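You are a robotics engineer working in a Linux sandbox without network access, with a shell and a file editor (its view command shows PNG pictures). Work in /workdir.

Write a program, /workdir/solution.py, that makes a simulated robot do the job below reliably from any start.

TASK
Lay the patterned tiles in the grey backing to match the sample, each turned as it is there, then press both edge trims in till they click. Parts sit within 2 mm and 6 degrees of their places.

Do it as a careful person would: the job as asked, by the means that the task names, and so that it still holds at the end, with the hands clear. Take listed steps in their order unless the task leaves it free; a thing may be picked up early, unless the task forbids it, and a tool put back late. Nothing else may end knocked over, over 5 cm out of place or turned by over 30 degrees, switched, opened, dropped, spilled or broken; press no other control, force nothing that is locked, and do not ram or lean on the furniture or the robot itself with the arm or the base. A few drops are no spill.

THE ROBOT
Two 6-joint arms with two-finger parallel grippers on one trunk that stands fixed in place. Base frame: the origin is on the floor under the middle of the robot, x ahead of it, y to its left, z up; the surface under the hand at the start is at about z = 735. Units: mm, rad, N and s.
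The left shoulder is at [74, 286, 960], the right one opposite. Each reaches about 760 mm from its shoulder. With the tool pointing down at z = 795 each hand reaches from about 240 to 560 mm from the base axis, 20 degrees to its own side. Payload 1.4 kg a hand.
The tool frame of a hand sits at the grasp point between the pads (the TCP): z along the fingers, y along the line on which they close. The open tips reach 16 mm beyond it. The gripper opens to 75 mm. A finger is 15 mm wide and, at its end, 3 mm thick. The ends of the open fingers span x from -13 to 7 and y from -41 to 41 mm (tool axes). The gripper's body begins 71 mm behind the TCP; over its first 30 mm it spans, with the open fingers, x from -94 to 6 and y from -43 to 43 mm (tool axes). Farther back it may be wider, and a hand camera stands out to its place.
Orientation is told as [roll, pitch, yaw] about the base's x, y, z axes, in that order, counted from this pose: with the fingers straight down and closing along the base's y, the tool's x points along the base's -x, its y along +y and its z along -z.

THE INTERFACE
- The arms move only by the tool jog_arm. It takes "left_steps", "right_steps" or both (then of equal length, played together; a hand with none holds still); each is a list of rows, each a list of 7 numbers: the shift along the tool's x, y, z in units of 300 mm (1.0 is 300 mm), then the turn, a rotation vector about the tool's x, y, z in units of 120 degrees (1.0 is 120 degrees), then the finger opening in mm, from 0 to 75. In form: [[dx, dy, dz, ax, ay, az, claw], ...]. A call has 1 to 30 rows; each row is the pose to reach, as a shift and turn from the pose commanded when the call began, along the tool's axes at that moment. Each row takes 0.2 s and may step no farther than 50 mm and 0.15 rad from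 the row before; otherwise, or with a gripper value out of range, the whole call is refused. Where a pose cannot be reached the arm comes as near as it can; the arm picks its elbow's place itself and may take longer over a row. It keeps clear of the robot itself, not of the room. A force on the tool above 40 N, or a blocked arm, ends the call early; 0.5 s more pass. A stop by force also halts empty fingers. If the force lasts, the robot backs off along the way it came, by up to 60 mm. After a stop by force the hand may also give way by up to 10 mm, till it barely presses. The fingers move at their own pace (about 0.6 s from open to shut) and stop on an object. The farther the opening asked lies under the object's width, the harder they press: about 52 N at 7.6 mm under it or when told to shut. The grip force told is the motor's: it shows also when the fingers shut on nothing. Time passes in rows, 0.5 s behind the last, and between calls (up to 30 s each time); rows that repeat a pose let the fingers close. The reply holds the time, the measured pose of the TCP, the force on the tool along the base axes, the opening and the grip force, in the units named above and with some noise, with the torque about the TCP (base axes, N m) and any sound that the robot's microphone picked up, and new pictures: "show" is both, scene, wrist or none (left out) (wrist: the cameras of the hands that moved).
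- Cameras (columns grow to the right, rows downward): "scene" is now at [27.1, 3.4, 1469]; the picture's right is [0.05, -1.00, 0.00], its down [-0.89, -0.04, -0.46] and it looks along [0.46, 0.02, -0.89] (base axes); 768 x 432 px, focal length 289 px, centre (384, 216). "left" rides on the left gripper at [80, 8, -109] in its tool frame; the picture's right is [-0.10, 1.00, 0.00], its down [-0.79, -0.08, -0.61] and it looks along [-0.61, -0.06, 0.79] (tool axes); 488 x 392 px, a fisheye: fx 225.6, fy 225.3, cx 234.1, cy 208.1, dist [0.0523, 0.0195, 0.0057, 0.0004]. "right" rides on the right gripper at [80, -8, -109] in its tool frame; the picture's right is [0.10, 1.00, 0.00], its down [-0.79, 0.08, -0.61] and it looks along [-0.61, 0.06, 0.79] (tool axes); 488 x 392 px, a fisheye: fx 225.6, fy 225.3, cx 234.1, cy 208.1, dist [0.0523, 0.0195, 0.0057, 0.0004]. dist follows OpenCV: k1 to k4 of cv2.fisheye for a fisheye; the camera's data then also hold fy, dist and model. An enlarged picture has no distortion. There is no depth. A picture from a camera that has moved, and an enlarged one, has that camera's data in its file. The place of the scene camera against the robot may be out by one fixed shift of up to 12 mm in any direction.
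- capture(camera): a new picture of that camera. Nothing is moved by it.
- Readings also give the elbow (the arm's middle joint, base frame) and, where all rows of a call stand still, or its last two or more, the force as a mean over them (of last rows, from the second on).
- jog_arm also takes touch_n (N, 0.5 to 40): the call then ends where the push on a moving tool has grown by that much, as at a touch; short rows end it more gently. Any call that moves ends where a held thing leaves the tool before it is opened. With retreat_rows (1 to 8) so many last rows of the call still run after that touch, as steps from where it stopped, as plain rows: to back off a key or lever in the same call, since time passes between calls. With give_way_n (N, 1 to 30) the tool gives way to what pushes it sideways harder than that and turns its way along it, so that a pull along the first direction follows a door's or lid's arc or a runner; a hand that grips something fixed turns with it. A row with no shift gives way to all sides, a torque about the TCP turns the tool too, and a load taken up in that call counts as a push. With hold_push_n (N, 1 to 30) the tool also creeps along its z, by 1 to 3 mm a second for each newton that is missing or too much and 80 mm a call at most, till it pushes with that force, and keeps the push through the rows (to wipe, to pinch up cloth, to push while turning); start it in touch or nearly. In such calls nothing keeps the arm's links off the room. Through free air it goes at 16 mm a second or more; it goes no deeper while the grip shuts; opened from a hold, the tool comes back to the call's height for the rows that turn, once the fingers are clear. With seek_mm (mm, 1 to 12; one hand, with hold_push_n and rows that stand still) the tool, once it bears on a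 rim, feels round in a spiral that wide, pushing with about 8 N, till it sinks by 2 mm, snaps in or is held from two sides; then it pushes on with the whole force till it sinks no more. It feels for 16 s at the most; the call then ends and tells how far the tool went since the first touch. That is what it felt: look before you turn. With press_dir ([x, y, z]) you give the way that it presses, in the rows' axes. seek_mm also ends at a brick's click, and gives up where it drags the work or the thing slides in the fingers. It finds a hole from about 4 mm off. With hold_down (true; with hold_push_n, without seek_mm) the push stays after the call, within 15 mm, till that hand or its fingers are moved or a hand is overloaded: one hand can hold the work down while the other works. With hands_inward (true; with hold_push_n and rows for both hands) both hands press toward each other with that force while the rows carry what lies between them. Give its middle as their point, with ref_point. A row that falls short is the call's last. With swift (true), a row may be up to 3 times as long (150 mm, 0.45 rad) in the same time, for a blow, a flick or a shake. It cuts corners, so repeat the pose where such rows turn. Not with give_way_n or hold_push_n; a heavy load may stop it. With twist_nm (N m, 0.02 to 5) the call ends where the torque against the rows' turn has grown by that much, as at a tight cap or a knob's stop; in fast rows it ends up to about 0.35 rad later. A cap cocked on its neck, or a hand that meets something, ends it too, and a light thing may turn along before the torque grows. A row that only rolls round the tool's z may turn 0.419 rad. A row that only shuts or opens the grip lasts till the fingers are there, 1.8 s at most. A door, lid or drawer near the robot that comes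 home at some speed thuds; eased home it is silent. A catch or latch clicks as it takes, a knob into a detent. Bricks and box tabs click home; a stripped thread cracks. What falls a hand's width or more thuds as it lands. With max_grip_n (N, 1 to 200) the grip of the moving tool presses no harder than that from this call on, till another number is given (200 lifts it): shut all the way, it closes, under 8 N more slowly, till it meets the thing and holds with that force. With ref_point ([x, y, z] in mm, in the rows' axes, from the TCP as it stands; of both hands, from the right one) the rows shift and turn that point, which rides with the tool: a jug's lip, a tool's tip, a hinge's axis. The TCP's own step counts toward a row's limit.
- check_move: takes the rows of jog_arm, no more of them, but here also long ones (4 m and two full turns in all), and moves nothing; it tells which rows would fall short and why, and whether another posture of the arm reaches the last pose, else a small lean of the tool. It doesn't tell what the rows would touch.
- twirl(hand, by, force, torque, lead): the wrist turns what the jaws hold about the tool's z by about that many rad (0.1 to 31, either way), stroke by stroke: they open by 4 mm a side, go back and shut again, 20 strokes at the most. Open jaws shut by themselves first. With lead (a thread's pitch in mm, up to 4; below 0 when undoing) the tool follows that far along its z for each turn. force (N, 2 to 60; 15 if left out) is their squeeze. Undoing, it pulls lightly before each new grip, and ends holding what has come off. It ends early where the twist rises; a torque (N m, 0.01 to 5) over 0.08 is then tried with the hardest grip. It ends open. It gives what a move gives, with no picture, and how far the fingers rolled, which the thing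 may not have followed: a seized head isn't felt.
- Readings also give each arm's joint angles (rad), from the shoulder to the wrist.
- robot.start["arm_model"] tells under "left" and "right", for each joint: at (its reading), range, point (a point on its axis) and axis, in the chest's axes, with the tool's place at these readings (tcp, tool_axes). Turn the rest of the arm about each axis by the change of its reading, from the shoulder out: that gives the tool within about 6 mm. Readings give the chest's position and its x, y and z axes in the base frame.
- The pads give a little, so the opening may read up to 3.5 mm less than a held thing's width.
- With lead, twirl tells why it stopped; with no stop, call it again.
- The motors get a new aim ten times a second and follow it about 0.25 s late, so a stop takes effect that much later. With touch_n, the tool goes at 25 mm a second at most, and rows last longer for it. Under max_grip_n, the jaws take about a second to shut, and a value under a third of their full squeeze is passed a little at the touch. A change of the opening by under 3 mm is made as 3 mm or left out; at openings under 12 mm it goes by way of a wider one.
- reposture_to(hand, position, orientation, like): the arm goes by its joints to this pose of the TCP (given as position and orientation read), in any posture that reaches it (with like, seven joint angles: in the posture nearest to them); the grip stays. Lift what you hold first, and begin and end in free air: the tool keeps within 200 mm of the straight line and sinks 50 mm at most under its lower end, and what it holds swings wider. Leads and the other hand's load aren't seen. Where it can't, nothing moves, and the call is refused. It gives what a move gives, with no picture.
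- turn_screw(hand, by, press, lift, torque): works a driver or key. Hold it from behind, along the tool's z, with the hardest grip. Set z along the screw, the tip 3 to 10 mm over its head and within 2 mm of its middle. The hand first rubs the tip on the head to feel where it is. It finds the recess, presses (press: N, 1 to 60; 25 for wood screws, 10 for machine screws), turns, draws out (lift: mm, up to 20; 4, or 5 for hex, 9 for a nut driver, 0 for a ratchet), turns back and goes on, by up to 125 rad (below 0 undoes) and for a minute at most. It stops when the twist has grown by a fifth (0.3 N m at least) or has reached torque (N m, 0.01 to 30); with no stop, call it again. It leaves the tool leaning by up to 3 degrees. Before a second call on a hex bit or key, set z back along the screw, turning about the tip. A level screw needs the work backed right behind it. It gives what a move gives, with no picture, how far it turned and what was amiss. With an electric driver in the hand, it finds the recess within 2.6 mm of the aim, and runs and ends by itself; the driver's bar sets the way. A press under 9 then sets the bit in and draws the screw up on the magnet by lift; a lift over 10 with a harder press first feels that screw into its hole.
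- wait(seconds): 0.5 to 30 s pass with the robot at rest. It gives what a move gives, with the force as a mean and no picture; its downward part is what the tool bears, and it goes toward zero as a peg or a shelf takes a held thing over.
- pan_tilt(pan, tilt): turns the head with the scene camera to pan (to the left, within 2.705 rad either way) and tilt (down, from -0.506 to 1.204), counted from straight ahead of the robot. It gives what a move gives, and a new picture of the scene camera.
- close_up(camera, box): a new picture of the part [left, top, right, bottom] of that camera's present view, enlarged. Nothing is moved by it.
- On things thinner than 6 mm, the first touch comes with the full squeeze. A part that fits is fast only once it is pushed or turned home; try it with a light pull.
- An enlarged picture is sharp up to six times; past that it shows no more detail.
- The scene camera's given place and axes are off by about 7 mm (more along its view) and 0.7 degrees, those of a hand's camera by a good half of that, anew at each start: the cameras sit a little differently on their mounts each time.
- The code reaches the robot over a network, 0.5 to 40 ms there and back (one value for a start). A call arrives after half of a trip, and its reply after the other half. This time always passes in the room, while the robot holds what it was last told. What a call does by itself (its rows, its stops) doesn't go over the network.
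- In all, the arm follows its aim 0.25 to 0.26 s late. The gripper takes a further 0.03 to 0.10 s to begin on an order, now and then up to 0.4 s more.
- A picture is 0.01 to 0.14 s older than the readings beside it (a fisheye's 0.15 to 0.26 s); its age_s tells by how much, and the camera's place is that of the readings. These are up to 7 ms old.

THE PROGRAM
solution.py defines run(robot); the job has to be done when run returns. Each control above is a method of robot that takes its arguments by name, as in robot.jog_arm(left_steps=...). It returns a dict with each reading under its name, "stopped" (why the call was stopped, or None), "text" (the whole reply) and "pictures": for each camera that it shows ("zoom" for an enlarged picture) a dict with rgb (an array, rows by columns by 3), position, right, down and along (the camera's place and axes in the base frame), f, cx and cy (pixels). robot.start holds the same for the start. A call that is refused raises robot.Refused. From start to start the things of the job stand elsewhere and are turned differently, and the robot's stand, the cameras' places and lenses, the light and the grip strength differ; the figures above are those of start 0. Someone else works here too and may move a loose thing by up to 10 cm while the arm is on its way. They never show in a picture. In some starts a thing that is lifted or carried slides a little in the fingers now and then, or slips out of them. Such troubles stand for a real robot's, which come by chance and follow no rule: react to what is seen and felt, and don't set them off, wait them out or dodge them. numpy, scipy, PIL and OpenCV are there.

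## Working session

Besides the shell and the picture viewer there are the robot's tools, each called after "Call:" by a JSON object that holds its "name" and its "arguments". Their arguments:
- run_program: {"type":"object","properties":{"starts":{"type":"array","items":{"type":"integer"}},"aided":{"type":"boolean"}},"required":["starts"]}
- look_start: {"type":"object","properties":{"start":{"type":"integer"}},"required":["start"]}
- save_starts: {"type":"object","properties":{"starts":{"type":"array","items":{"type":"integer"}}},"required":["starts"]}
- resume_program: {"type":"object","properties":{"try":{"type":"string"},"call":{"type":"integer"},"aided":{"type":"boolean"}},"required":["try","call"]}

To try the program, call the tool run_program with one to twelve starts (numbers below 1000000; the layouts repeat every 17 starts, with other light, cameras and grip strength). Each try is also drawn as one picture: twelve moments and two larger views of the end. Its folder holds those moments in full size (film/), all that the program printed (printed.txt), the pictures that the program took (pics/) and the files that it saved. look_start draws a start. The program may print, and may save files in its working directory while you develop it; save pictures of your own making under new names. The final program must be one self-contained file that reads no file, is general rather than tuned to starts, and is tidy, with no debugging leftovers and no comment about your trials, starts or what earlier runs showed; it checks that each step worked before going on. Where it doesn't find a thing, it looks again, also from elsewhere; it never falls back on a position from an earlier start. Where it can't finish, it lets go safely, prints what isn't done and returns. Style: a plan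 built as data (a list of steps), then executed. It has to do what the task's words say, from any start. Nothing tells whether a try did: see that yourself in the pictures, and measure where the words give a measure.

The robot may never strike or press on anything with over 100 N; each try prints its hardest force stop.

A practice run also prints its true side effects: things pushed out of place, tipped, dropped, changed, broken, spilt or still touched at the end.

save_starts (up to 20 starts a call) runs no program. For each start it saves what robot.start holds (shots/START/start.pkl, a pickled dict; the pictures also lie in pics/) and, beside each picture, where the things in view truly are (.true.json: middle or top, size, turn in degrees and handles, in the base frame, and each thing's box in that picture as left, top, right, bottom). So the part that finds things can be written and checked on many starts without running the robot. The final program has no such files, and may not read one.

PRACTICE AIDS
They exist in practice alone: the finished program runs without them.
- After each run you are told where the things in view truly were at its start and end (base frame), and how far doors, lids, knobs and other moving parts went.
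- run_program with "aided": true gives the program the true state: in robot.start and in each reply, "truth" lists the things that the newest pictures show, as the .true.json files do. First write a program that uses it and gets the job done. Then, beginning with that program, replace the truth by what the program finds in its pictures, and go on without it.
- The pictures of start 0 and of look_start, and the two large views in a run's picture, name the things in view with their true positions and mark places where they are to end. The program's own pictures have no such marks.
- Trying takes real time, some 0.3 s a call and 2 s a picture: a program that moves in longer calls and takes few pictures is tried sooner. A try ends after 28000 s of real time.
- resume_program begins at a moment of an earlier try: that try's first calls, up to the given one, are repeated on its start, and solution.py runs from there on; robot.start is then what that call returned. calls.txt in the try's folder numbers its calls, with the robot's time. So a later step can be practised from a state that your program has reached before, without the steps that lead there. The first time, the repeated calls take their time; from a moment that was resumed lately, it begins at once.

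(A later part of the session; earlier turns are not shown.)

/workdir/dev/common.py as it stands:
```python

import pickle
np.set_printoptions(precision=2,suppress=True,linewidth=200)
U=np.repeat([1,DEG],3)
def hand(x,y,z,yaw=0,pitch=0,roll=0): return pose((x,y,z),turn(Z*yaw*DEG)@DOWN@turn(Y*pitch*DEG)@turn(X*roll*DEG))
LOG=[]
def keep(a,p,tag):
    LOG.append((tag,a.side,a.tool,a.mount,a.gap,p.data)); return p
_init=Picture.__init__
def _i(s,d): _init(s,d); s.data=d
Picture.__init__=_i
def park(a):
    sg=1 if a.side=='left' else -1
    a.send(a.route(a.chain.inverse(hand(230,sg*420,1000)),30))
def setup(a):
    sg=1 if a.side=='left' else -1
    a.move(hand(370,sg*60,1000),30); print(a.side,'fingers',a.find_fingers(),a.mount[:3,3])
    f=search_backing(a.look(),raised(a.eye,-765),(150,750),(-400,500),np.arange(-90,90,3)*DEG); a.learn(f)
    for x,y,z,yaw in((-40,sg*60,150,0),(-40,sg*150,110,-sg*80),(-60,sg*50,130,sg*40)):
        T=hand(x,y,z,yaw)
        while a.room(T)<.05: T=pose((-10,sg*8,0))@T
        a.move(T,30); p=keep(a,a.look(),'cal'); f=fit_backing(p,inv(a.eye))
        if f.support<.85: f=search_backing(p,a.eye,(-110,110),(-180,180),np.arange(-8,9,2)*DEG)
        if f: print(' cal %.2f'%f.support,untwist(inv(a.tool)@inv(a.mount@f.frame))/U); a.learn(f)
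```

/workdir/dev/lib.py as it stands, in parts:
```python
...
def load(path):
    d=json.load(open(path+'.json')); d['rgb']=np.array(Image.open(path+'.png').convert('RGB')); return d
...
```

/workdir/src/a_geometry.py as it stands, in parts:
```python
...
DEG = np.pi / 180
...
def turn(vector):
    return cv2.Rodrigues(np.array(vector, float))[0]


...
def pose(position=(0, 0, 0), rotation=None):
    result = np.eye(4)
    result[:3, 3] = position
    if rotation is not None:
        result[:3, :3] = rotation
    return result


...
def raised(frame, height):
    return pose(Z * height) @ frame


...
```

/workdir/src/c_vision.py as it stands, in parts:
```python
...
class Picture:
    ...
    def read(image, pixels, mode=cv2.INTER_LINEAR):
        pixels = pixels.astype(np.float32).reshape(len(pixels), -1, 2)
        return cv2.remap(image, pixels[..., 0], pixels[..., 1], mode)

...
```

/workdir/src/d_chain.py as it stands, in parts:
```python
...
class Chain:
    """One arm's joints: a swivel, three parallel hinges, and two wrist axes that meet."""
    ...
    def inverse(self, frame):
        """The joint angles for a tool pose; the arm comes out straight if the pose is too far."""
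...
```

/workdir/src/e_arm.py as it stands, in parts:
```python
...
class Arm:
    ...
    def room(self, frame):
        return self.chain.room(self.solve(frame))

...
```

View /tmp/m.png

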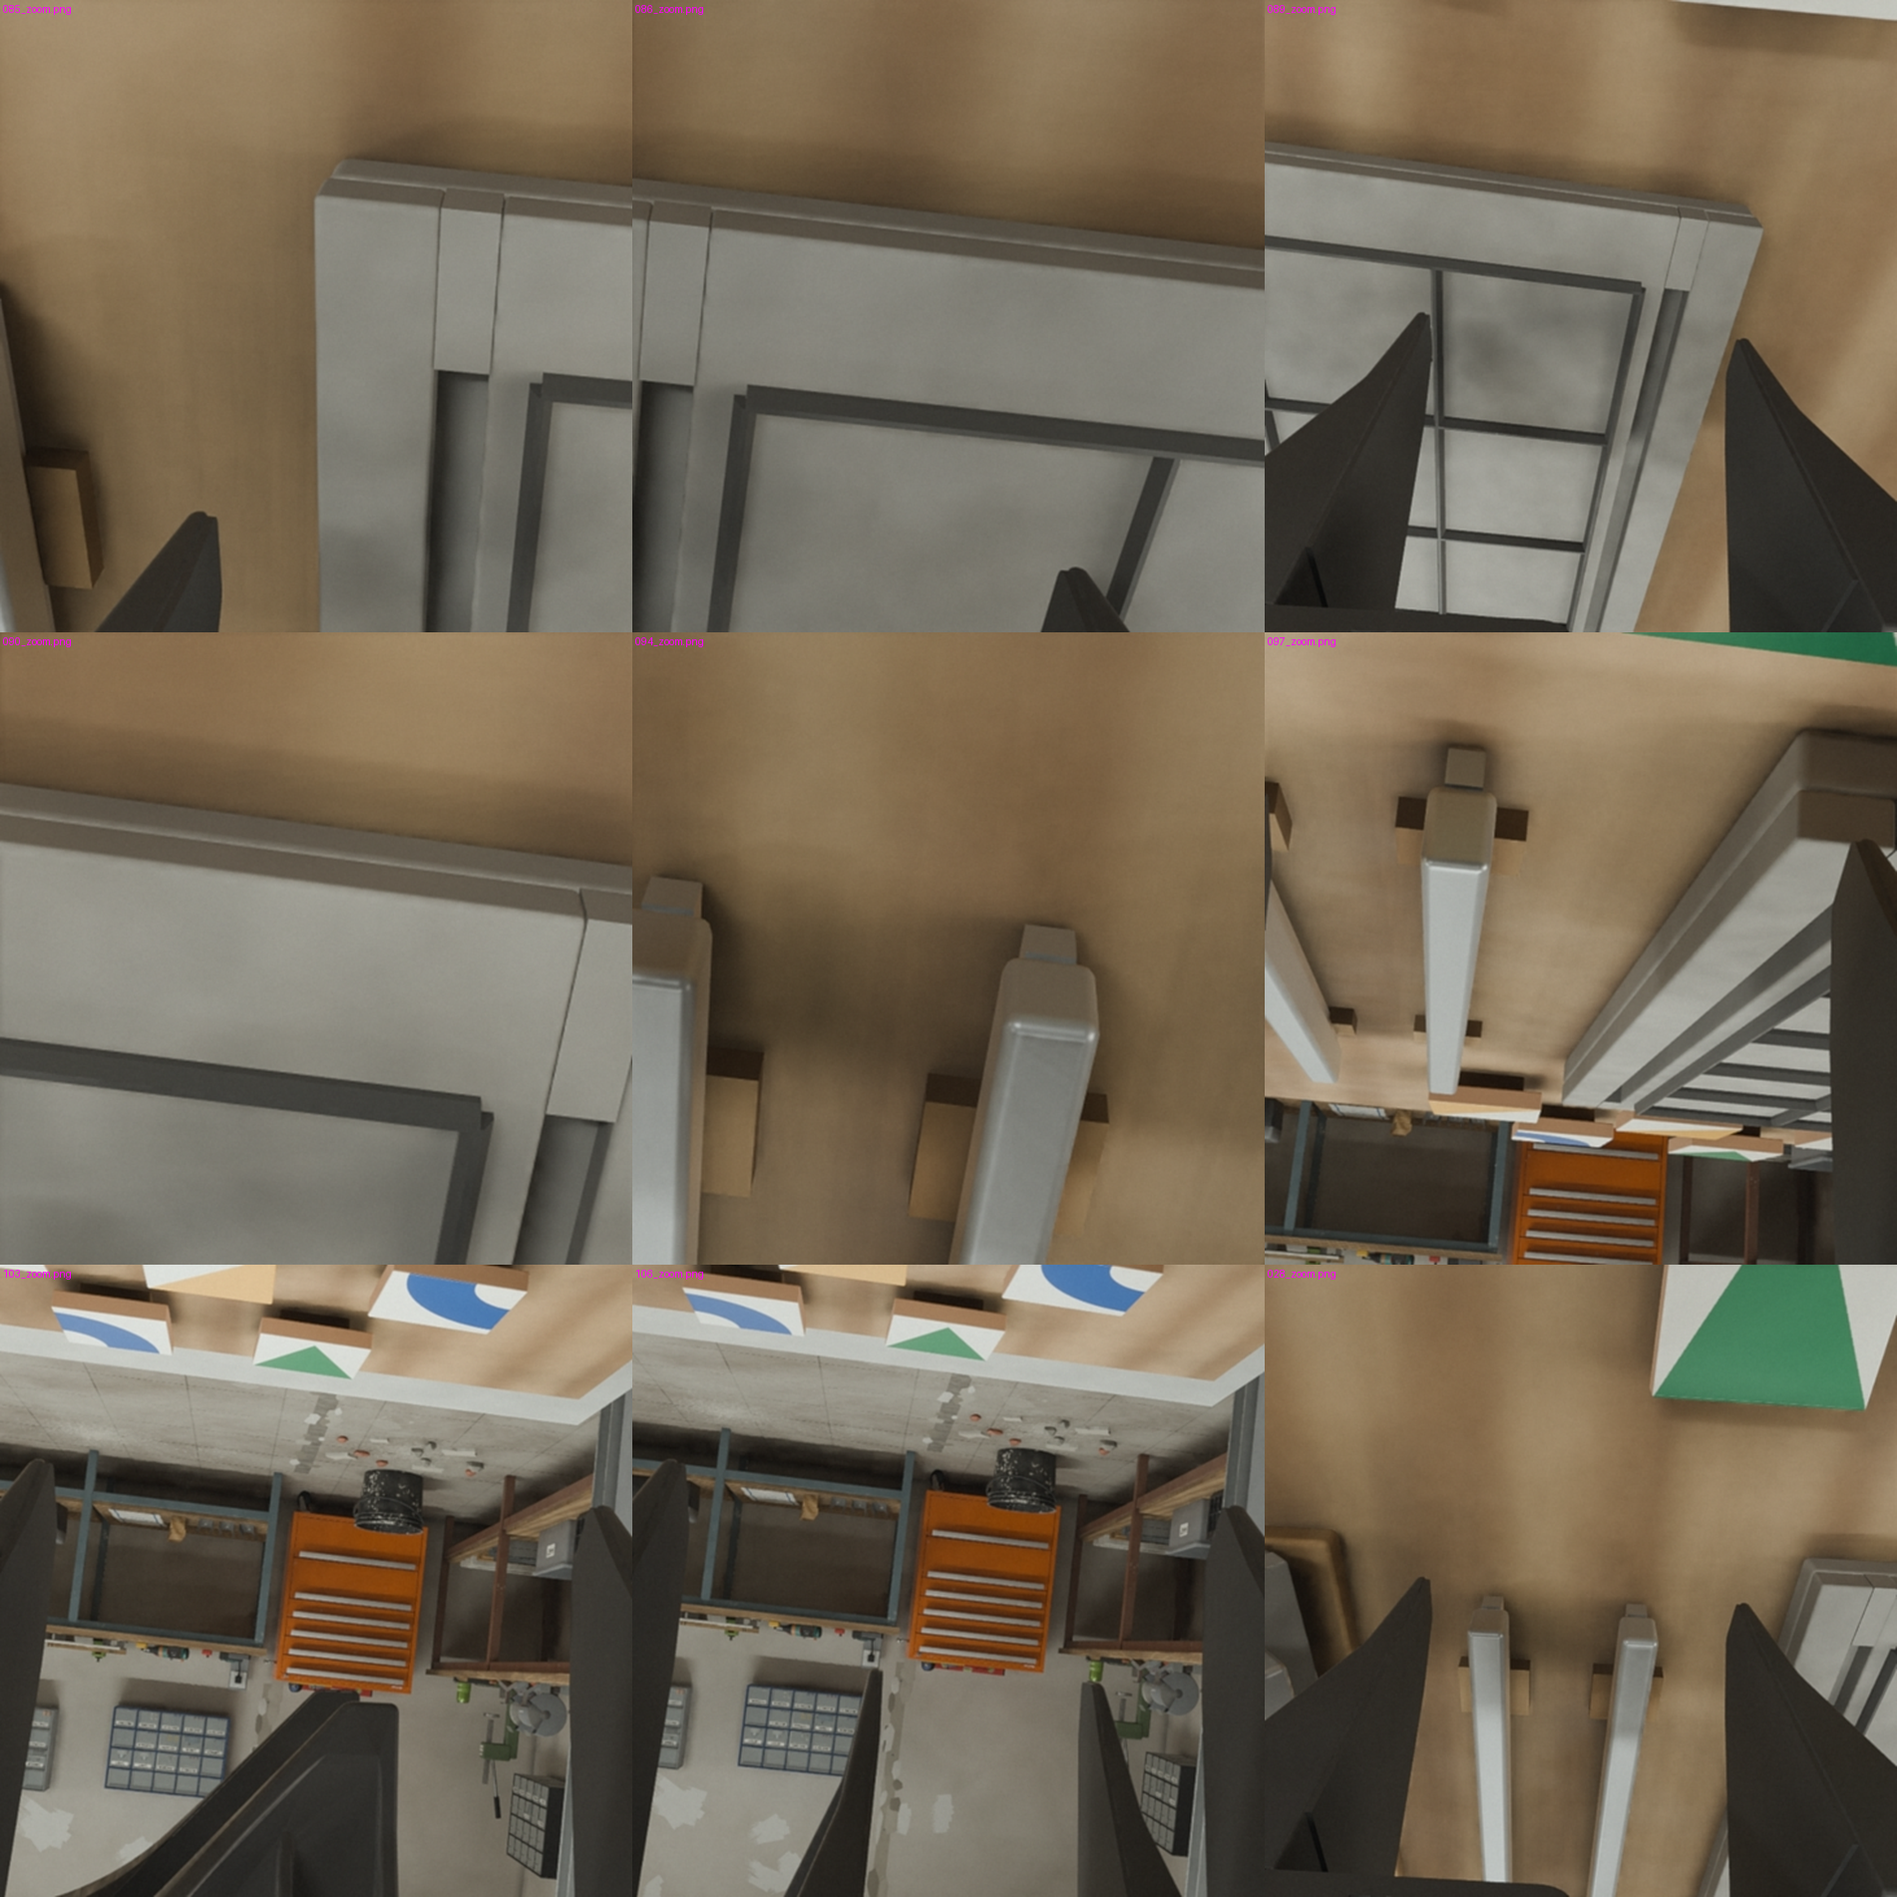

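```bash
cd /workdir; cat > dev/r1.py <<'EOF'
exec(open('/workdir/dev/lib.py').read()); exec(open('/workdir/dev/common.py').read())
st=pickle.load(open('shots/11/start.pkl','rb')); C={n:Chain(st,n) for n in('left','right')}
for x,y in((495,25),(540,25),(590,-25),(590,125),(595,25),(640,25),(640,125),(659,100),(608,-144),(529,25),(529,125),(479,-25),(251,125),(223,-37)):
    o=[]
    for off in(0,35,70):
      best=None
      for n in C:
        for yaw in(-90,90):
            for pitch in(0,-10,-20,-30,10):
                for roll in range(0,50,2):
                    T=pose((x,y-off*np.sign(yaw),762),turn(-Y*roll*DEG))@hand(0,0,0,yaw,pitch)@pose((-1.5,0,-16))
                    if min(C[n].room(C[n].inverse(raised(T,h))) for h in(0,40))>.03:
                        c=roll+abs(pitch)*.15
                        if best is None or c<best[0]: best=(c,n[0],yaw,'p%d'%pitch,'r%d'%roll)
                        break
      o.append((off,best and best[1:]))
    print(x,y,o)
EOF
python3 dev/r1.py
```

```text
495 25 [(0, ('l', 90, 'p10', 'r0')), (35, ('l', -90, 'p-10', 'r0')), (70, ('l', -90, 'p0', 'r0'))]
540 25 [(0, ('l', 90, 'p10', 'r2')), (35, ('l', -90, 'p-30', 'r0')), (70, ('l', -90, 'p-20', 'r0'))]
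590 -25 [(0, ('r', -90, 'p10', 'r12')), (35, ('r', 90, 'p-30', 'r10')), (70, ('r', 90, 'p-30', 'r8'))]
590 125 [(0, ('l', 90, 'p10', 'r6')), (35, ('l', -90, 'p-20', 'r6')), (70, ('l', -90, 'p-30', 'r4'))]
595 25 [(0, ('l', 90, 'p10', 'r14')), (35, ('l', -90, 'p-30', 'r10')), (70, ('l', -90, 'p-30', 'r8'))]
640 25 [(0, ('l', 90, 'p10', 'r24')), (35, ('l', -90, 'p-30', 'r22')), (70, ('l', -90, 'p-30', 'r18'))]
640 125 [(0, ('l', 90, 'p10', 'r18')), (35, ('l', -90, 'p-30', 'r16')), (70, ('l', -90, 'p-20', 'r16'))]
659 100 [(0, ('l', 90, 'p10', 'r24')), (35, ('l', -90, 'p-30', 'r22')), (70, ('l', -90, 'p-30', 'r20'))]
608 -144 [(0, ('r', -90, 'p10', 'r10')), (35, ('r', 90, 'p-30', 'r8')), (70, ('r', 90, 'p-10', 'r10'))]
529 25 [(0, ('l', 90, 'p10', 'r0')), (35, ('l', -90, 'p-20', 'r0')), (70, ('l', -90, 'p-20', 'r0'))]
529 125 [(0, ('l', 90, 'p0', 'r0')), (35, ('l', -90, 'p0', 'r0')), (70, ('l', -90, 'p0', 'r0'))]
479 -25 [(0, ('r', -90, 'p10', 'r0')), (35, ('r', 90, 'p0', 'r0')), (70, ('r', 90, 'p0', 'r0'))]
251 125 [(0, ('l', -90, 'p0', 'r0')), (35, ('l', -90, 'p0', 'r0')), (70, ('l', -90, 'p0', 'r0'))]
223 -37 [(0, ('l', -90, 'p0', 'r0')), (35, ('l', -90, 'p0', 'r0')), (70, ('l', -90, 'p0', 'r0'))]
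```

```bash
cd /workdir; cat src/a_geometry.py src/b_shapes.py
```

```text
"""Lay patterned tiles in a backing as the sample shows, then press in two edge trims.

Every position that matters is measured with the hand cameras, by fitting the
edges of known shapes.  The kit frame sits in the middle of the backing's floor:
x points at the sample, y runs along the rows and z is up.  Units: mm, rad, N.
"""
import itertools
from collections import namedtuple

import cv2
import numpy as np
from scipy.optimize import linear_sum_assignment
from scipy.spatial.transform import Rotation

# ---------------------------------------------------------------- geometry

X, Y, Z = np.eye(3)
DOWN = np.diag([-1.0, 1.0, -1.0])
DEG = np.pi / 180
QUARTER = np.pi / 2


def turn(vector):
    return cv2.Rodrigues(np.array(vector, float))[0]


def rotvec(rotation):
    return Rotation.from_matrix(rotation).as_rotvec()


def pose(position=(0, 0, 0), rotation=None):
    result = np.eye(4)
    result[:3, 3] = position
    if rotation is not None:
        result[:3, :3] = rotation
    return result


def flat(x, y, z, yaw=0.0):
    return pose((x, y, z), turn(Z * yaw))


def twist(step):
    """The pose of a 6-vector: shift first, rotation vector second."""
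    return pose(step[:3], turn(step[3:]))


def untwist(frame):
    return np.r_[frame[:3, 3], rotvec(frame[:3, :3])]


def inv(frame):
    return pose(-frame[:3, :3].T @ frame[:3, 3], frame[:3, :3].T)


def carry(frame, points):
    return np.asarray(points, float) @ frame[:3, :3].T + frame[:3, 3]


def raised(frame, height):
    return pose(Z * height) @ frame


def heading(frame):
    return np.arctan2(frame[1, 0], frame[0, 0])


def tilt(frame):
    return np.arccos(np.clip(frame[2, 2], -1, 1))


def wrap(angle, period=2 * np.pi):
    return (angle + period / 2) % period - period / 2


def between(a, b, share):
    """The pose part way along the straight, evenly turning path from a to b."""
    spin = rotvec(a[:3, :3].T @ b[:3, :3])
    return pose(a[:3, 3] + share * (b[:3, 3] - a[:3, 3]), a[:3, :3] @ turn(share * spin))


def box(x, y, z):
    """Points on the edges of a box that is given by three (low, high) ranges."""
    return np.array(list(itertools.product(np.linspace(*x, 3), np.linspace(*y, 3), z)))


def lattice(*spans):
    """The points of a grid about the origin that is given by (half width, step) for each axis."""
    return np.array(list(itertools.product(*(np.arange(-half, half + 1e-6, step) for half, step in spans))))


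def norm(vectors):
    return np.linalg.norm(vectors, axis=-1)


# ---------------------------------------------------------------- shapes

PITCH, RIB_HALF, RIB_WALL, RIB_TOP = 54.0, 1.5, 2.2, 4.2
BACKING_HALF = (81.8, 155.0)
SLOT_X, SLOT_HALF = 64.05, (3.6, 135.6)
BOARD_Z = -18.0
TILE_HALF, TILE_THICK = 25.0, 8.0
TRIM_HALF, TRIM_HEAD, TRIM_HEIGHT = (5.5, 135.0), 14.0, 21.0
CELLS = [((row - 0.5) * PITCH, (column - 2) * PITCH) for row in range(2) for column in range(5)]

# Colour mixes, each of which is higher inside its thing than around it.
MIXES = {"pale": (0.0, 0.3, 0.7), "blue": (-0.7, 0.0, 0.7),
         "green": (-0.9, 1.0, -0.1), "yellow": (0.45, 0.45, -0.9), "dark": (-0.3, -0.4, -0.3),
         "ochre": (0.3, 0.7, -0.45)}
MIX_NAMES = list(MIXES)
MIX_WEIGHTS = np.array(list(MIXES.values()), np.float32)
KINDS = ("blue", "green", "yellow")

# Points on an outline, the way into the thing there, the way along it, and the mix.
Edges = namedtuple("Edges", "points inward along mix")


def joined(parts):
    return Edges(*(np.concatenate(field) for field in zip(*parts)))


def chosen(edges, keep):
    return Edges(*(field[keep] for field in edges))


def placed(frame, edges):
    rotation = frame[:3, :3].T
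    return Edges(carry(frame, edges.points), edges.inward @ rotation, edges.along @ rotation, edges.mix)


def stroke(a, b, mix, spacing, z=0.0):
    """The level edge from a to b that has the thing on its left."""
    a, b = np.r_[a, z], np.r_[b, z]
    count = max(1, round(norm(b - a) / spacing))
    along = np.tile((b - a) / norm(b - a), (count, 1))
    points = a + np.outer((np.arange(count) + 0.5) / count, b - a)
    return Edges(points, np.cross(Z, along), along, np.full(count, MIX_NAMES.index(mix)))


def outline(corners, mix, spacing, z=0.0):
    """The edges of a polygon: anticlockwise for a thing, clockwise for a hole."""
    ends = zip(corners, np.roll(corners, -1, axis=0))
    return joined([stroke(a, b, mix, spacing, z) for a, b in ends])


def rectangle(half_x, half_y, x=0.0):
    return np.array([(x - half_x, -half_y), (x + half_x, -half_y), (x + half_x, half_y), (x - half_x, half_y)])


def pattern(kind):
    """The coloured polygon on a tile's top."""
    h = TILE_HALF
    if kind == "yellow":
        return np.array([(-h, -h), (h, -h), (-h, h)])
    if kind == "green":
        return np.array([(-h, -h), (h, -h), (0, 20.0)])
    angles = np.linspace(0, QUARTER, 25)
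    ring = np.c_[np.cos(angles), np.sin(angles)]
    return np.r_[44.0 * ring, 19.0 * ring[::-2]] - h


def tile_edges(kind, spacing):
    """A tile's top, whose middle is the origin of the tile's frame."""
    patch = pattern(kind)
    rim = outline(rectangle(TILE_HALF, TILE_HALF), "pale", spacing)
    inside = (rim.points + 0.3 * rim.inward)[:, :2]
    depth = np.array([cv2.pointPolygonTest(patch.astype(np.float32), tuple(p), True) for p in inside])
    colour = outline(patch, kind, spacing)
    thinning = max(1, round(spacing / 2.9)) if kind == "blue" else 1
    on_rim = np.abs(colour.points).max(axis=1) > TILE_HALF - 0.01
    if kind == "yellow":
        colour.mix[on_rim] = MIX_NAMES.index("ochre")
    colour = chosen(colour, on_rim | (np.arange(len(on_rim)) % thinning == 0))
    return joined([chosen(rim, depth < -1.5), colour])


def trim_edges(spacing):
    """A trim's top, whose middle is the origin of the trim's frame; y runs along it."""
    half_x, half_y = TRIM_HALF[0] - 0.5, TRIM_HALF[1] - 0.5
    side = stroke((half_x, -half_y), (half_x, half_y), "pale", spacing, -0.5)
    end = stroke((3.5, half_y), (-3.5, half_y), "pale", spacing / 5, -0.5)
    half = joined([side, end])
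    return joined([half, placed(flat(0, 0, 0, np.pi), half)])


def backing_edges(eye, spacing):
    """The backing's rim, slots and ribs, as they are outlined from the point `eye`."""
    parts = [outline(rectangle(*BACKING_HALF), "pale", spacing)]
    parts += [outline(rectangle(*SLOT_HALF, x)[::-1], "pale", spacing) for x in (-SLOT_X, SLOT_X)]
    section = np.array([(-RIB_HALF, 0), (-RIB_HALF, RIB_WALL), (0, RIB_TOP), (RIB_HALF, RIB_WALL), (RIB_HALF, 0)])
    for axis, across, lengthwise in ((0, 2, 5), (1, 5, 2)):
        normal, along = np.eye(3)[axis], np.eye(3)[1 - axis]
        offsets = np.linspace(-21, 21, round(42 / spacing) + 1)
        stations = np.add.outer((np.arange(lengthwise) - (lengthwise - 1) / 2) * PITCH, offsets).ravel()
        ones = np.ones((len(stations), 1))
        for place in (np.arange(across + 1) - across / 2) * PITCH:
            slope = (place + section[:, 0] - eye[axis]) / (eye[2] - section[:, 1])
            for (offset, z), side in ((section[slope.argmin()], -1), (section[slope.argmax()], 1)):
                points = np.outer(stations, along) + normal * (place + offset) + Z * z
                parts.append(Edges(points, ones * normal * side, ones * along, np.zeros(len(stations), int)))
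    return joined(parts)


def rough_backing_edges():
    """A few edges of the backing that are enough to search for it."""
    spans = [((x + 2.5, 135), (x + 2.5, -135)) for x in (-PITCH, 0, PITCH)]
    spans += [((-PITCH, y + 2.5), (PITCH, y + 2.5)) for y in (np.arange(6) - 2.5) * PITCH]
    half = joined([stroke(a, b, "pale", 18) for a, b in spans])
    return joined([half, placed(flat(0, 0, 0, np.pi), half), outline(rectangle(*BACKING_HALF), "pale", 12)])


# Straight pieces of one finger's outline, from its pad's plane: ends, the way in, and points on it.
FINGER_OUTLINE = [((7.1, 3.08, 14), (7.05, 6.76, -6), -Y, 10), ((7.4, 8.45, -14), (7.4, 12.7, -24), -Y, 5),
                  ((5, 0.05, 15.77), (-1.5, 0.05, 15.71), Y, 6), ((-5, 0.04, 14.48), (-15, 0.04, 3.27), Y, 6),
                  ((7, 1.7, 16), (7, 2.1, 16), -Z, 3)]
FINGER_HULLS = [[(7, 0, 16), (7, 2.7, 16), (-4, 0, 16), (-4, 2.7, 16), (7, 0, -11), (7, 7.7, -11), (-28, 0, -11)],
                [(7, 0, -11), (7, 7.7, -11), (-28, 0, -11), (7, 0, -66), (7, 30, -52), (7, 30, -66), (-76, 0, -66)]]
PALM = box((-94, 10), (-50, 50), (-170, -64))
TIP = 16.0


def finger_edges(gap):
    """The outline of both fingers in the tool's frame, as the hand's camera sees it."""
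    parts = []
    for (a, b, inward, count), side in itertools.product(FINGER_OUTLINE, ((1, 1, 1), (1, -1, 1))):
        points = (np.linspace(a, b, count) + Y * gap / 2) * side
        along = (points[-1] - points[0]) / norm(points[-1] - points[0])
        parts.append(Edges(points, np.tile(inward * side, (count, 1)), np.tile(along, (count, 1)),
                           np.full(count, MIX_NAMES.index("dark"))))
    return joined(parts)


def hand_bodies(gap):
    return [PALM] + [(np.array(hull) + Y * gap / 2) * (1, side, 1) for hull in FINGER_HULLS for side in (1, -1)]


TILE_BODY = box((-TILE_HALF, TILE_HALF), (-TILE_HALF, TILE_HALF), (-TILE_THICK, 0))
TRIM_PIECES = [box((-TRIM_HALF[0], TRIM_HALF[0]), (y, y + 45), (-TRIM_HEIGHT, 0)) for y in range(-135, 135, 45)]
```

```bash
cd /workdir; cat src/c_vision.py src/d_chain.py
```

```text
# ---------------------------------------------------------------- pictures

# A fitted pose, the share of its edges in view that were found, their number, and
# the information matrix of the pose in the thing's own axes.
Fit = namedtuple("Fit", "frame support count information")


def belief(shift, spin):
    """The information matrix of a pose that is known to within so many mm and rad."""
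    return np.diag(np.r_[np.broadcast_to(shift, 3), np.broadcast_to(spin, 3)] ** -2.0)


class Picture:
    """One picture with its lens, its gradients and a mask of what is not hidden."""

    def __init__(self, data):
        self.rgb = np.asarray(data["rgb"], np.float32)
        self.focal = np.array([data["f"], data.get("fy", data["f"])], float)
        self.centre = np.array([data["cx"], data["cy"]], float)
        self.bend = data["dist"] if data.get("model") == "fisheye" else None
        axes = Rotation.from_matrix(np.array([data["right"], data["down"], data["along"]]).T)
        self.told = pose(data["position"], axes.as_matrix())
        smooth = cv2.GaussianBlur(self.rgb, (0, 0), 0.7)
        self.slopes = [cv2.Sobel(smooth, cv2.CV_32F, dx, 1 - dx) / 8 for dx in (1, 0)]
        rows, columns = np.indices(self.rgb.shape[:2])
        self.free = np.zeros(self.rgb.shape[:2], np.uint8)
        self.free[3:-3, 3:-3] = 1
        if self.bend is not None:
            self.free[np.hypot(columns - self.centre[0], rows - self.centre[1]) > 1.19 * self.focal[0]] = 0

    def project(self, points):
        """Pixels of points that are given in the camera's frame."""
        across = points[..., :2]
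        if self.bend is None:
            return np.clip(across / np.maximum(points[..., 2:], 1e-3), -9, 9) * self.focal + self.centre
        radius = norm(across) + 1e-9
        angle = np.minimum(np.arctan2(radius, points[..., 2]), 1.7)
        spread = angle * (1 + np.polyval(np.r_[self.bend[::-1], 0], angle ** 2))
        return across * (spread / radius)[..., None] * self.focal + self.centre

    @staticmethod
    def read(image, pixels, mode=cv2.INTER_LINEAR):
        pixels = pixels.astype(np.float32).reshape(len(pixels), -1, 2)
        return cv2.remap(image, pixels[..., 0], pixels[..., 1], mode)

    def masked(self, frame, bodies, margin=3, free=None):
        """The mask without the convex bodies that stand at this pose."""
        free = (self.free if free is None else free).copy()
        for body in bodies:
            hull = cv2.convexHull(np.round(self.project(carry(frame, body))).astype(np.int32))
            cv2.fillConvexPoly(free, hull, 0)
            cv2.polylines(free, [hull], True, 0, 2 * margin + 1)
        return free

    def in_view(self, frame, points, free=None):
        pixels = self.project(carry(frame, points))
        return self.read(self.free if free is None else free, pixels, cv2.INTER_NEAREST)[:, 0] > 0

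    def normals(self, frame, edges):
        """Each model point's pixel, the ways along and into the outline there, and pixels per mm."""
        pixels = self.project(carry(frame, edges.points))
        along = self.project(carry(frame, edges.points + 0.1 * edges.along)) - pixels
        along /= norm(along)[:, None] + 1e-9
        normal = along[:, ::-1] * (-1, 1)
        scale = 10 * np.sum((self.project(carry(frame, edges.points + 0.1 * edges.inward)) - pixels) * normal, 1)
        return pixels, along, normal * np.sign(scale)[:, None], np.abs(scale)

    def best_shift(self, frame, edges, shifts, free=None):
        """The pose, among those shifted along its own axes, at which the outline agrees best."""
        normal = self.normals(frame, edges)[2]
        pixels = self.project(carry(frame, edges.points + shifts[:, None]))
        slope = [np.einsum("snc,nc->sn", self.read(cv2.GaussianBlur(image, (0, 0), 1.5), pixels), MIX_WEIGHTS[edges.mix])
                 for image in self.slopes]
        seen = self.read(self.free if free is None else free, pixels, cv2.INTER_NEAREST)
        agreement = seen * (slope[0] * normal[:, 0] + slope[1] * normal[:, 1]) / np.sqrt(slope[0] ** 2 + slope[1] ** 2 + 4)
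        return frame @ pose(shifts[agreement.sum(axis=1).argmax()])

    def find_edges(self, frame, edges, reach):
        """The edge next to each model point: its pixel, its normal, and whether there is one."""
        pixels, along, normal, scale = self.normals(frame, edges)
        span = np.clip(reach * scale, 2.0, 30.0)
        steps = np.linspace(-1, 1, 41 if span.max() > 10 else 21)
        track = pixels[:, None] + (span[:, None] * steps)[..., None] * normal[:, None]
        slope = sum(self.read(self.slopes[k], track + side * along[:, None], cv2.INTER_CUBIC) * normal[:, None, k:k + 1]
                    for k in (0, 1) for side in (-0.8, 0.8)) / 2
        rise = np.einsum("nsc,nc->ns", slope, MIX_WEIGHTS[edges.mix])
        peaks = (rise[:, 1:-1] >= rise[:, :-2]) & (rise[:, 1:-1] > rise[:, 2:]) & (rise[:, 1:-1] > 1.5)
        best = 1 + np.argmax(peaks * np.sqrt(np.abs(rise[:, 1:-1])) * np.exp(-steps[1:-1] ** 2), axis=1)
        before, top, after = (rise[np.arange(len(best)), best + k] for k in (-1, 0, 1))
        shift = np.clip((before - after) / (2 * (before - 2 * top + after) - 1e-6), -1, 1)
        offset = span * (steps[best] + shift * (steps[1] - steps[0]))
        return pixels + offset[:, None] * normal, normal, peaks.any(axis=1), span

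    def fit(self, frame, edges, reaches, prior, free=None, start=None):
        """Refine a thing's pose in the camera's frame; `prior` is the information on that guess."""
        guess, frame = frame, frame if start is None else start
        support, count, information = 0.0, 0, np.zeros((6, 6))
        for reach in reaches:
            seen = chosen(edges, self.in_view(frame, edges.points, free))
            if len(seen.mix) < 8:
                return Fit(guess, 0.0, 0, np.zeros((6, 6)))
            target, normal, found, span = self.find_edges(frame, seen, reach)
            pixels = self.project(carry(frame, seen.points))
            push = np.stack([np.sum((self.project(carry(frame, seen.points + 0.01 * axis)) - pixels) * normal, 1)
                             for axis in (X, Y, Z)], 1) * 100
            jacobian = np.c_[push, np.cross(seen.points, push)]
            miss, step, away = np.sum((target - pixels) * normal, 1), np.zeros(6), untwist(inv(guess) @ frame)
            for share in (0.6, 0.4, 0.25, 0.2, 0.2):
                width = share * span
                weight = found / (1 + ((miss - jacobian @ step) / width) ** 2) ** 2 / (2 * width) ** 2
                information = jacobian.T @ (jacobian * weight[:, None])
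                step = np.linalg.solve(information + prior, jacobian.T @ (weight * miss) - prior @ away)
            frame = frame @ twist(step)
            good = found & (np.abs(miss - jacobian @ step) < np.maximum(0.9, 0.35 * span))
            support, count = good.mean(), int(good.sum())
        return Fit(frame, support, count, information)


class TopView:
    """A picture laid flat on the xy plane of a frame, for finding outlines anywhere in it."""

    def __init__(self, picture, frame, x_range, y_range, grain, free=None):
        self.grain, self.corner = grain, np.array([x_range[0], y_range[0]], float)
        xs, ys = np.meshgrid(np.arange(*x_range, grain), np.arange(*y_range, grain), indexing="ij")
        pixels = picture.project(carry(frame, np.stack([xs, ys, 0 * xs], -1)))
        self.free = picture.read(picture.free if free is None else free, pixels, cv2.INTER_NEAREST).astype(np.float32)
        self.rgb = picture.read(cv2.GaussianBlur(picture.rgb, (0, 0), 0.6), pixels)
        self.fields = {}

    def field(self, mix):
        """The direction of the mix's slope, of length near one on any clear edge."""
        if mix not in self.fields:
            level = cv2.GaussianBlur(self.rgb @ MIX_WEIGHTS[mix], (0, 0), 0.7)
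            slope = np.stack([cv2.Sobel(level, cv2.CV_32F, 1 - k, k) / 8 for k in (1, 0)])
            self.fields[mix] = slope * self.free / np.sqrt(np.sum(slope ** 2, 0) + 4.0 ** 2)
        return self.fields[mix]

    def score(self, edges, least_seen):
        """For each place, how well the outline agrees with the picture if it stands there."""
        total, seen = np.zeros_like(self.free), np.zeros_like(self.free)
        rows, columns = total.shape
        cells = np.round(edges.points[:, :2] / self.grain).astype(int).tolist()
        for (i, j), (nx, ny, _), mix in zip(cells, edges.inward.tolist(), edges.mix.tolist()):
            if abs(i) < rows and abs(j) < columns:
                here = np.s_[max(0, -i):rows - max(0, i), max(0, -j):columns - max(0, j)]
                there = np.s_[max(0, i):rows - max(0, -i), max(0, j):columns - max(0, -j)]
                slope_x, slope_y = self.field(mix)
                total[here] += nx * slope_x[there] + ny * slope_y[there]
                seen[here] += self.free[there]
        return total / np.maximum(seen, least_seen * len(cells))

    def search(self, edges, yaws, threshold, spacing, least_seen=0.7, most=12):
        """The best places of an outline, as (score, pose in this view's frame)."""
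        best, best_yaw = np.full_like(self.free, -1), np.zeros_like(self.free)
        for yaw in yaws:
            score = self.score(placed(flat(0, 0, 0, yaw), edges), least_seen)
            best_yaw[score > best] = yaw
            best = np.maximum(best, score)
        found = []
        while len(found) < most and best.max() > threshold:
            i, j = np.unravel_index(best.argmax(), best.shape)
            found.append((float(best[i, j]), flat(*(self.corner + self.grain * np.array([i, j])), 0, best_yaw[i, j])))
            cv2.circle(best, (int(j), int(i)), round(spacing / self.grain), -1, -1)
        return found


# ---------------------------------------------------------------- kinematics

MOVING_JOINTS = [0, 1, 3, 4, 5, 6]
LEAST_BEND = 0.42


def angle_about(axis, a, b):
    return np.arctan2(axis @ np.cross(a, b), a @ b - (a @ axis) * (b @ axis))


class Chain:
    """One arm's joints: a swivel, three parallel hinges, and two wrist axes that meet."""

    def __init__(self, start, side):
        model = start["arm_model"][side]
        chest = pose(start["chest position"], np.array(start["chest axes"]).T)
        self.home = np.array(model["at"])[MOVING_JOINTS]
        self.limits = np.array(model["range"])[MOVING_JOINTS]
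        self.points = carry(chest, np.array(model["point"])[MOVING_JOINTS])
        axes = np.array(model["axis"])[MOVING_JOINTS] @ chest[:3, :3].T
        self.axes = axes / norm(axes)[:, None]
        self.tool = chest @ pose(model["tcp"], Rotation.from_matrix(np.array(model["tool_axes"]).T).as_matrix())
        self.wrist = self.points[4] + self.axes[4] * ((self.points[5] - self.points[4]) @ self.axes[4])
        self.wrist_in_tool = carry(inv(self.tool), self.wrist)
        self.upper, self.fore = np.diff(self.points[1:4], axis=0)
        self.bend = angle_about(self.axes[2], self.upper, self.fore)

    def forward(self, angles):
        """The tool's pose, and its Jacobian: shift and turn along the base axes per joint."""
        frame, points, axes = np.eye(4), [], []
        for point, axis, change in zip(self.points, self.axes, angles - self.home):
            points.append(carry(frame, point))
            axes.append(frame[:3, :3] @ axis)
            rotation = turn(axis * change)
            frame = frame @ pose(point - rotation @ point, rotation)
        frame = frame @ self.tool
        return frame, np.r_[np.cross(axes, frame[:3, 3] - points).T, np.transpose(axes)]

    def inverse(self, frame):
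        """The joint angles for a tool pose; the arm comes out straight if the pose is too far."""
        swivel_axis, hinge, _, _, yaw_axis, roll_axis = self.axes
        foot, shoulder, _, knuckle = self.points[:4]
        wrist = carry(frame, self.wrist_in_tool) - foot
        swivel = angle_about(swivel_axis, self.wrist - foot, wrist)
        back = turn(-swivel * swivel_axis)
        spin = back @ frame[:3, :3] @ self.tool[:3, :3].T
        pointing = spin @ roll_axis
        sense = np.sign(hinge @ np.cross(yaw_axis, roll_axis))
        yaw = sense * (np.arcsin(np.clip(hinge @ pointing, -1, 1)) - np.arcsin(hinge @ roll_axis))
        yawed = turn(yaw * yaw_axis)
        pitch = angle_about(hinge, yawed @ roll_axis, pointing)
        pitched = turn(pitch * hinge)
        roll = angle_about(roll_axis, yaw_axis, (pitched @ yawed).T @ spin @ yaw_axis)
        reach = foot + back @ wrist - pitched @ (self.wrist - knuckle) - shoulder
        a, b = norm(self.upper), norm(self.fore)
        elbow = np.arccos(np.clip((reach @ reach - a * a - b * b) / (2 * a * b), -1, 1)) - self.bend
        lift = angle_about(hinge, self.upper + turn(elbow * hinge) @ self.fore, reach)
        angles = self.home + (swivel, lift, elbow, pitch - lift - elbow, yaw, roll)
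        middle = self.limits.mean(axis=1)
        return middle + wrap(angles - middle)

    def room(self, angles):
        """How far (rad) the joints keep from their limits and from a straight elbow."""
        bend = self.bend + angles[2] - self.home[2]
        return min((angles - self.limits[:, 0]).min(), (self.limits[:, 1] - angles).min(), (bend - LEAST_BEND) / 2)
```

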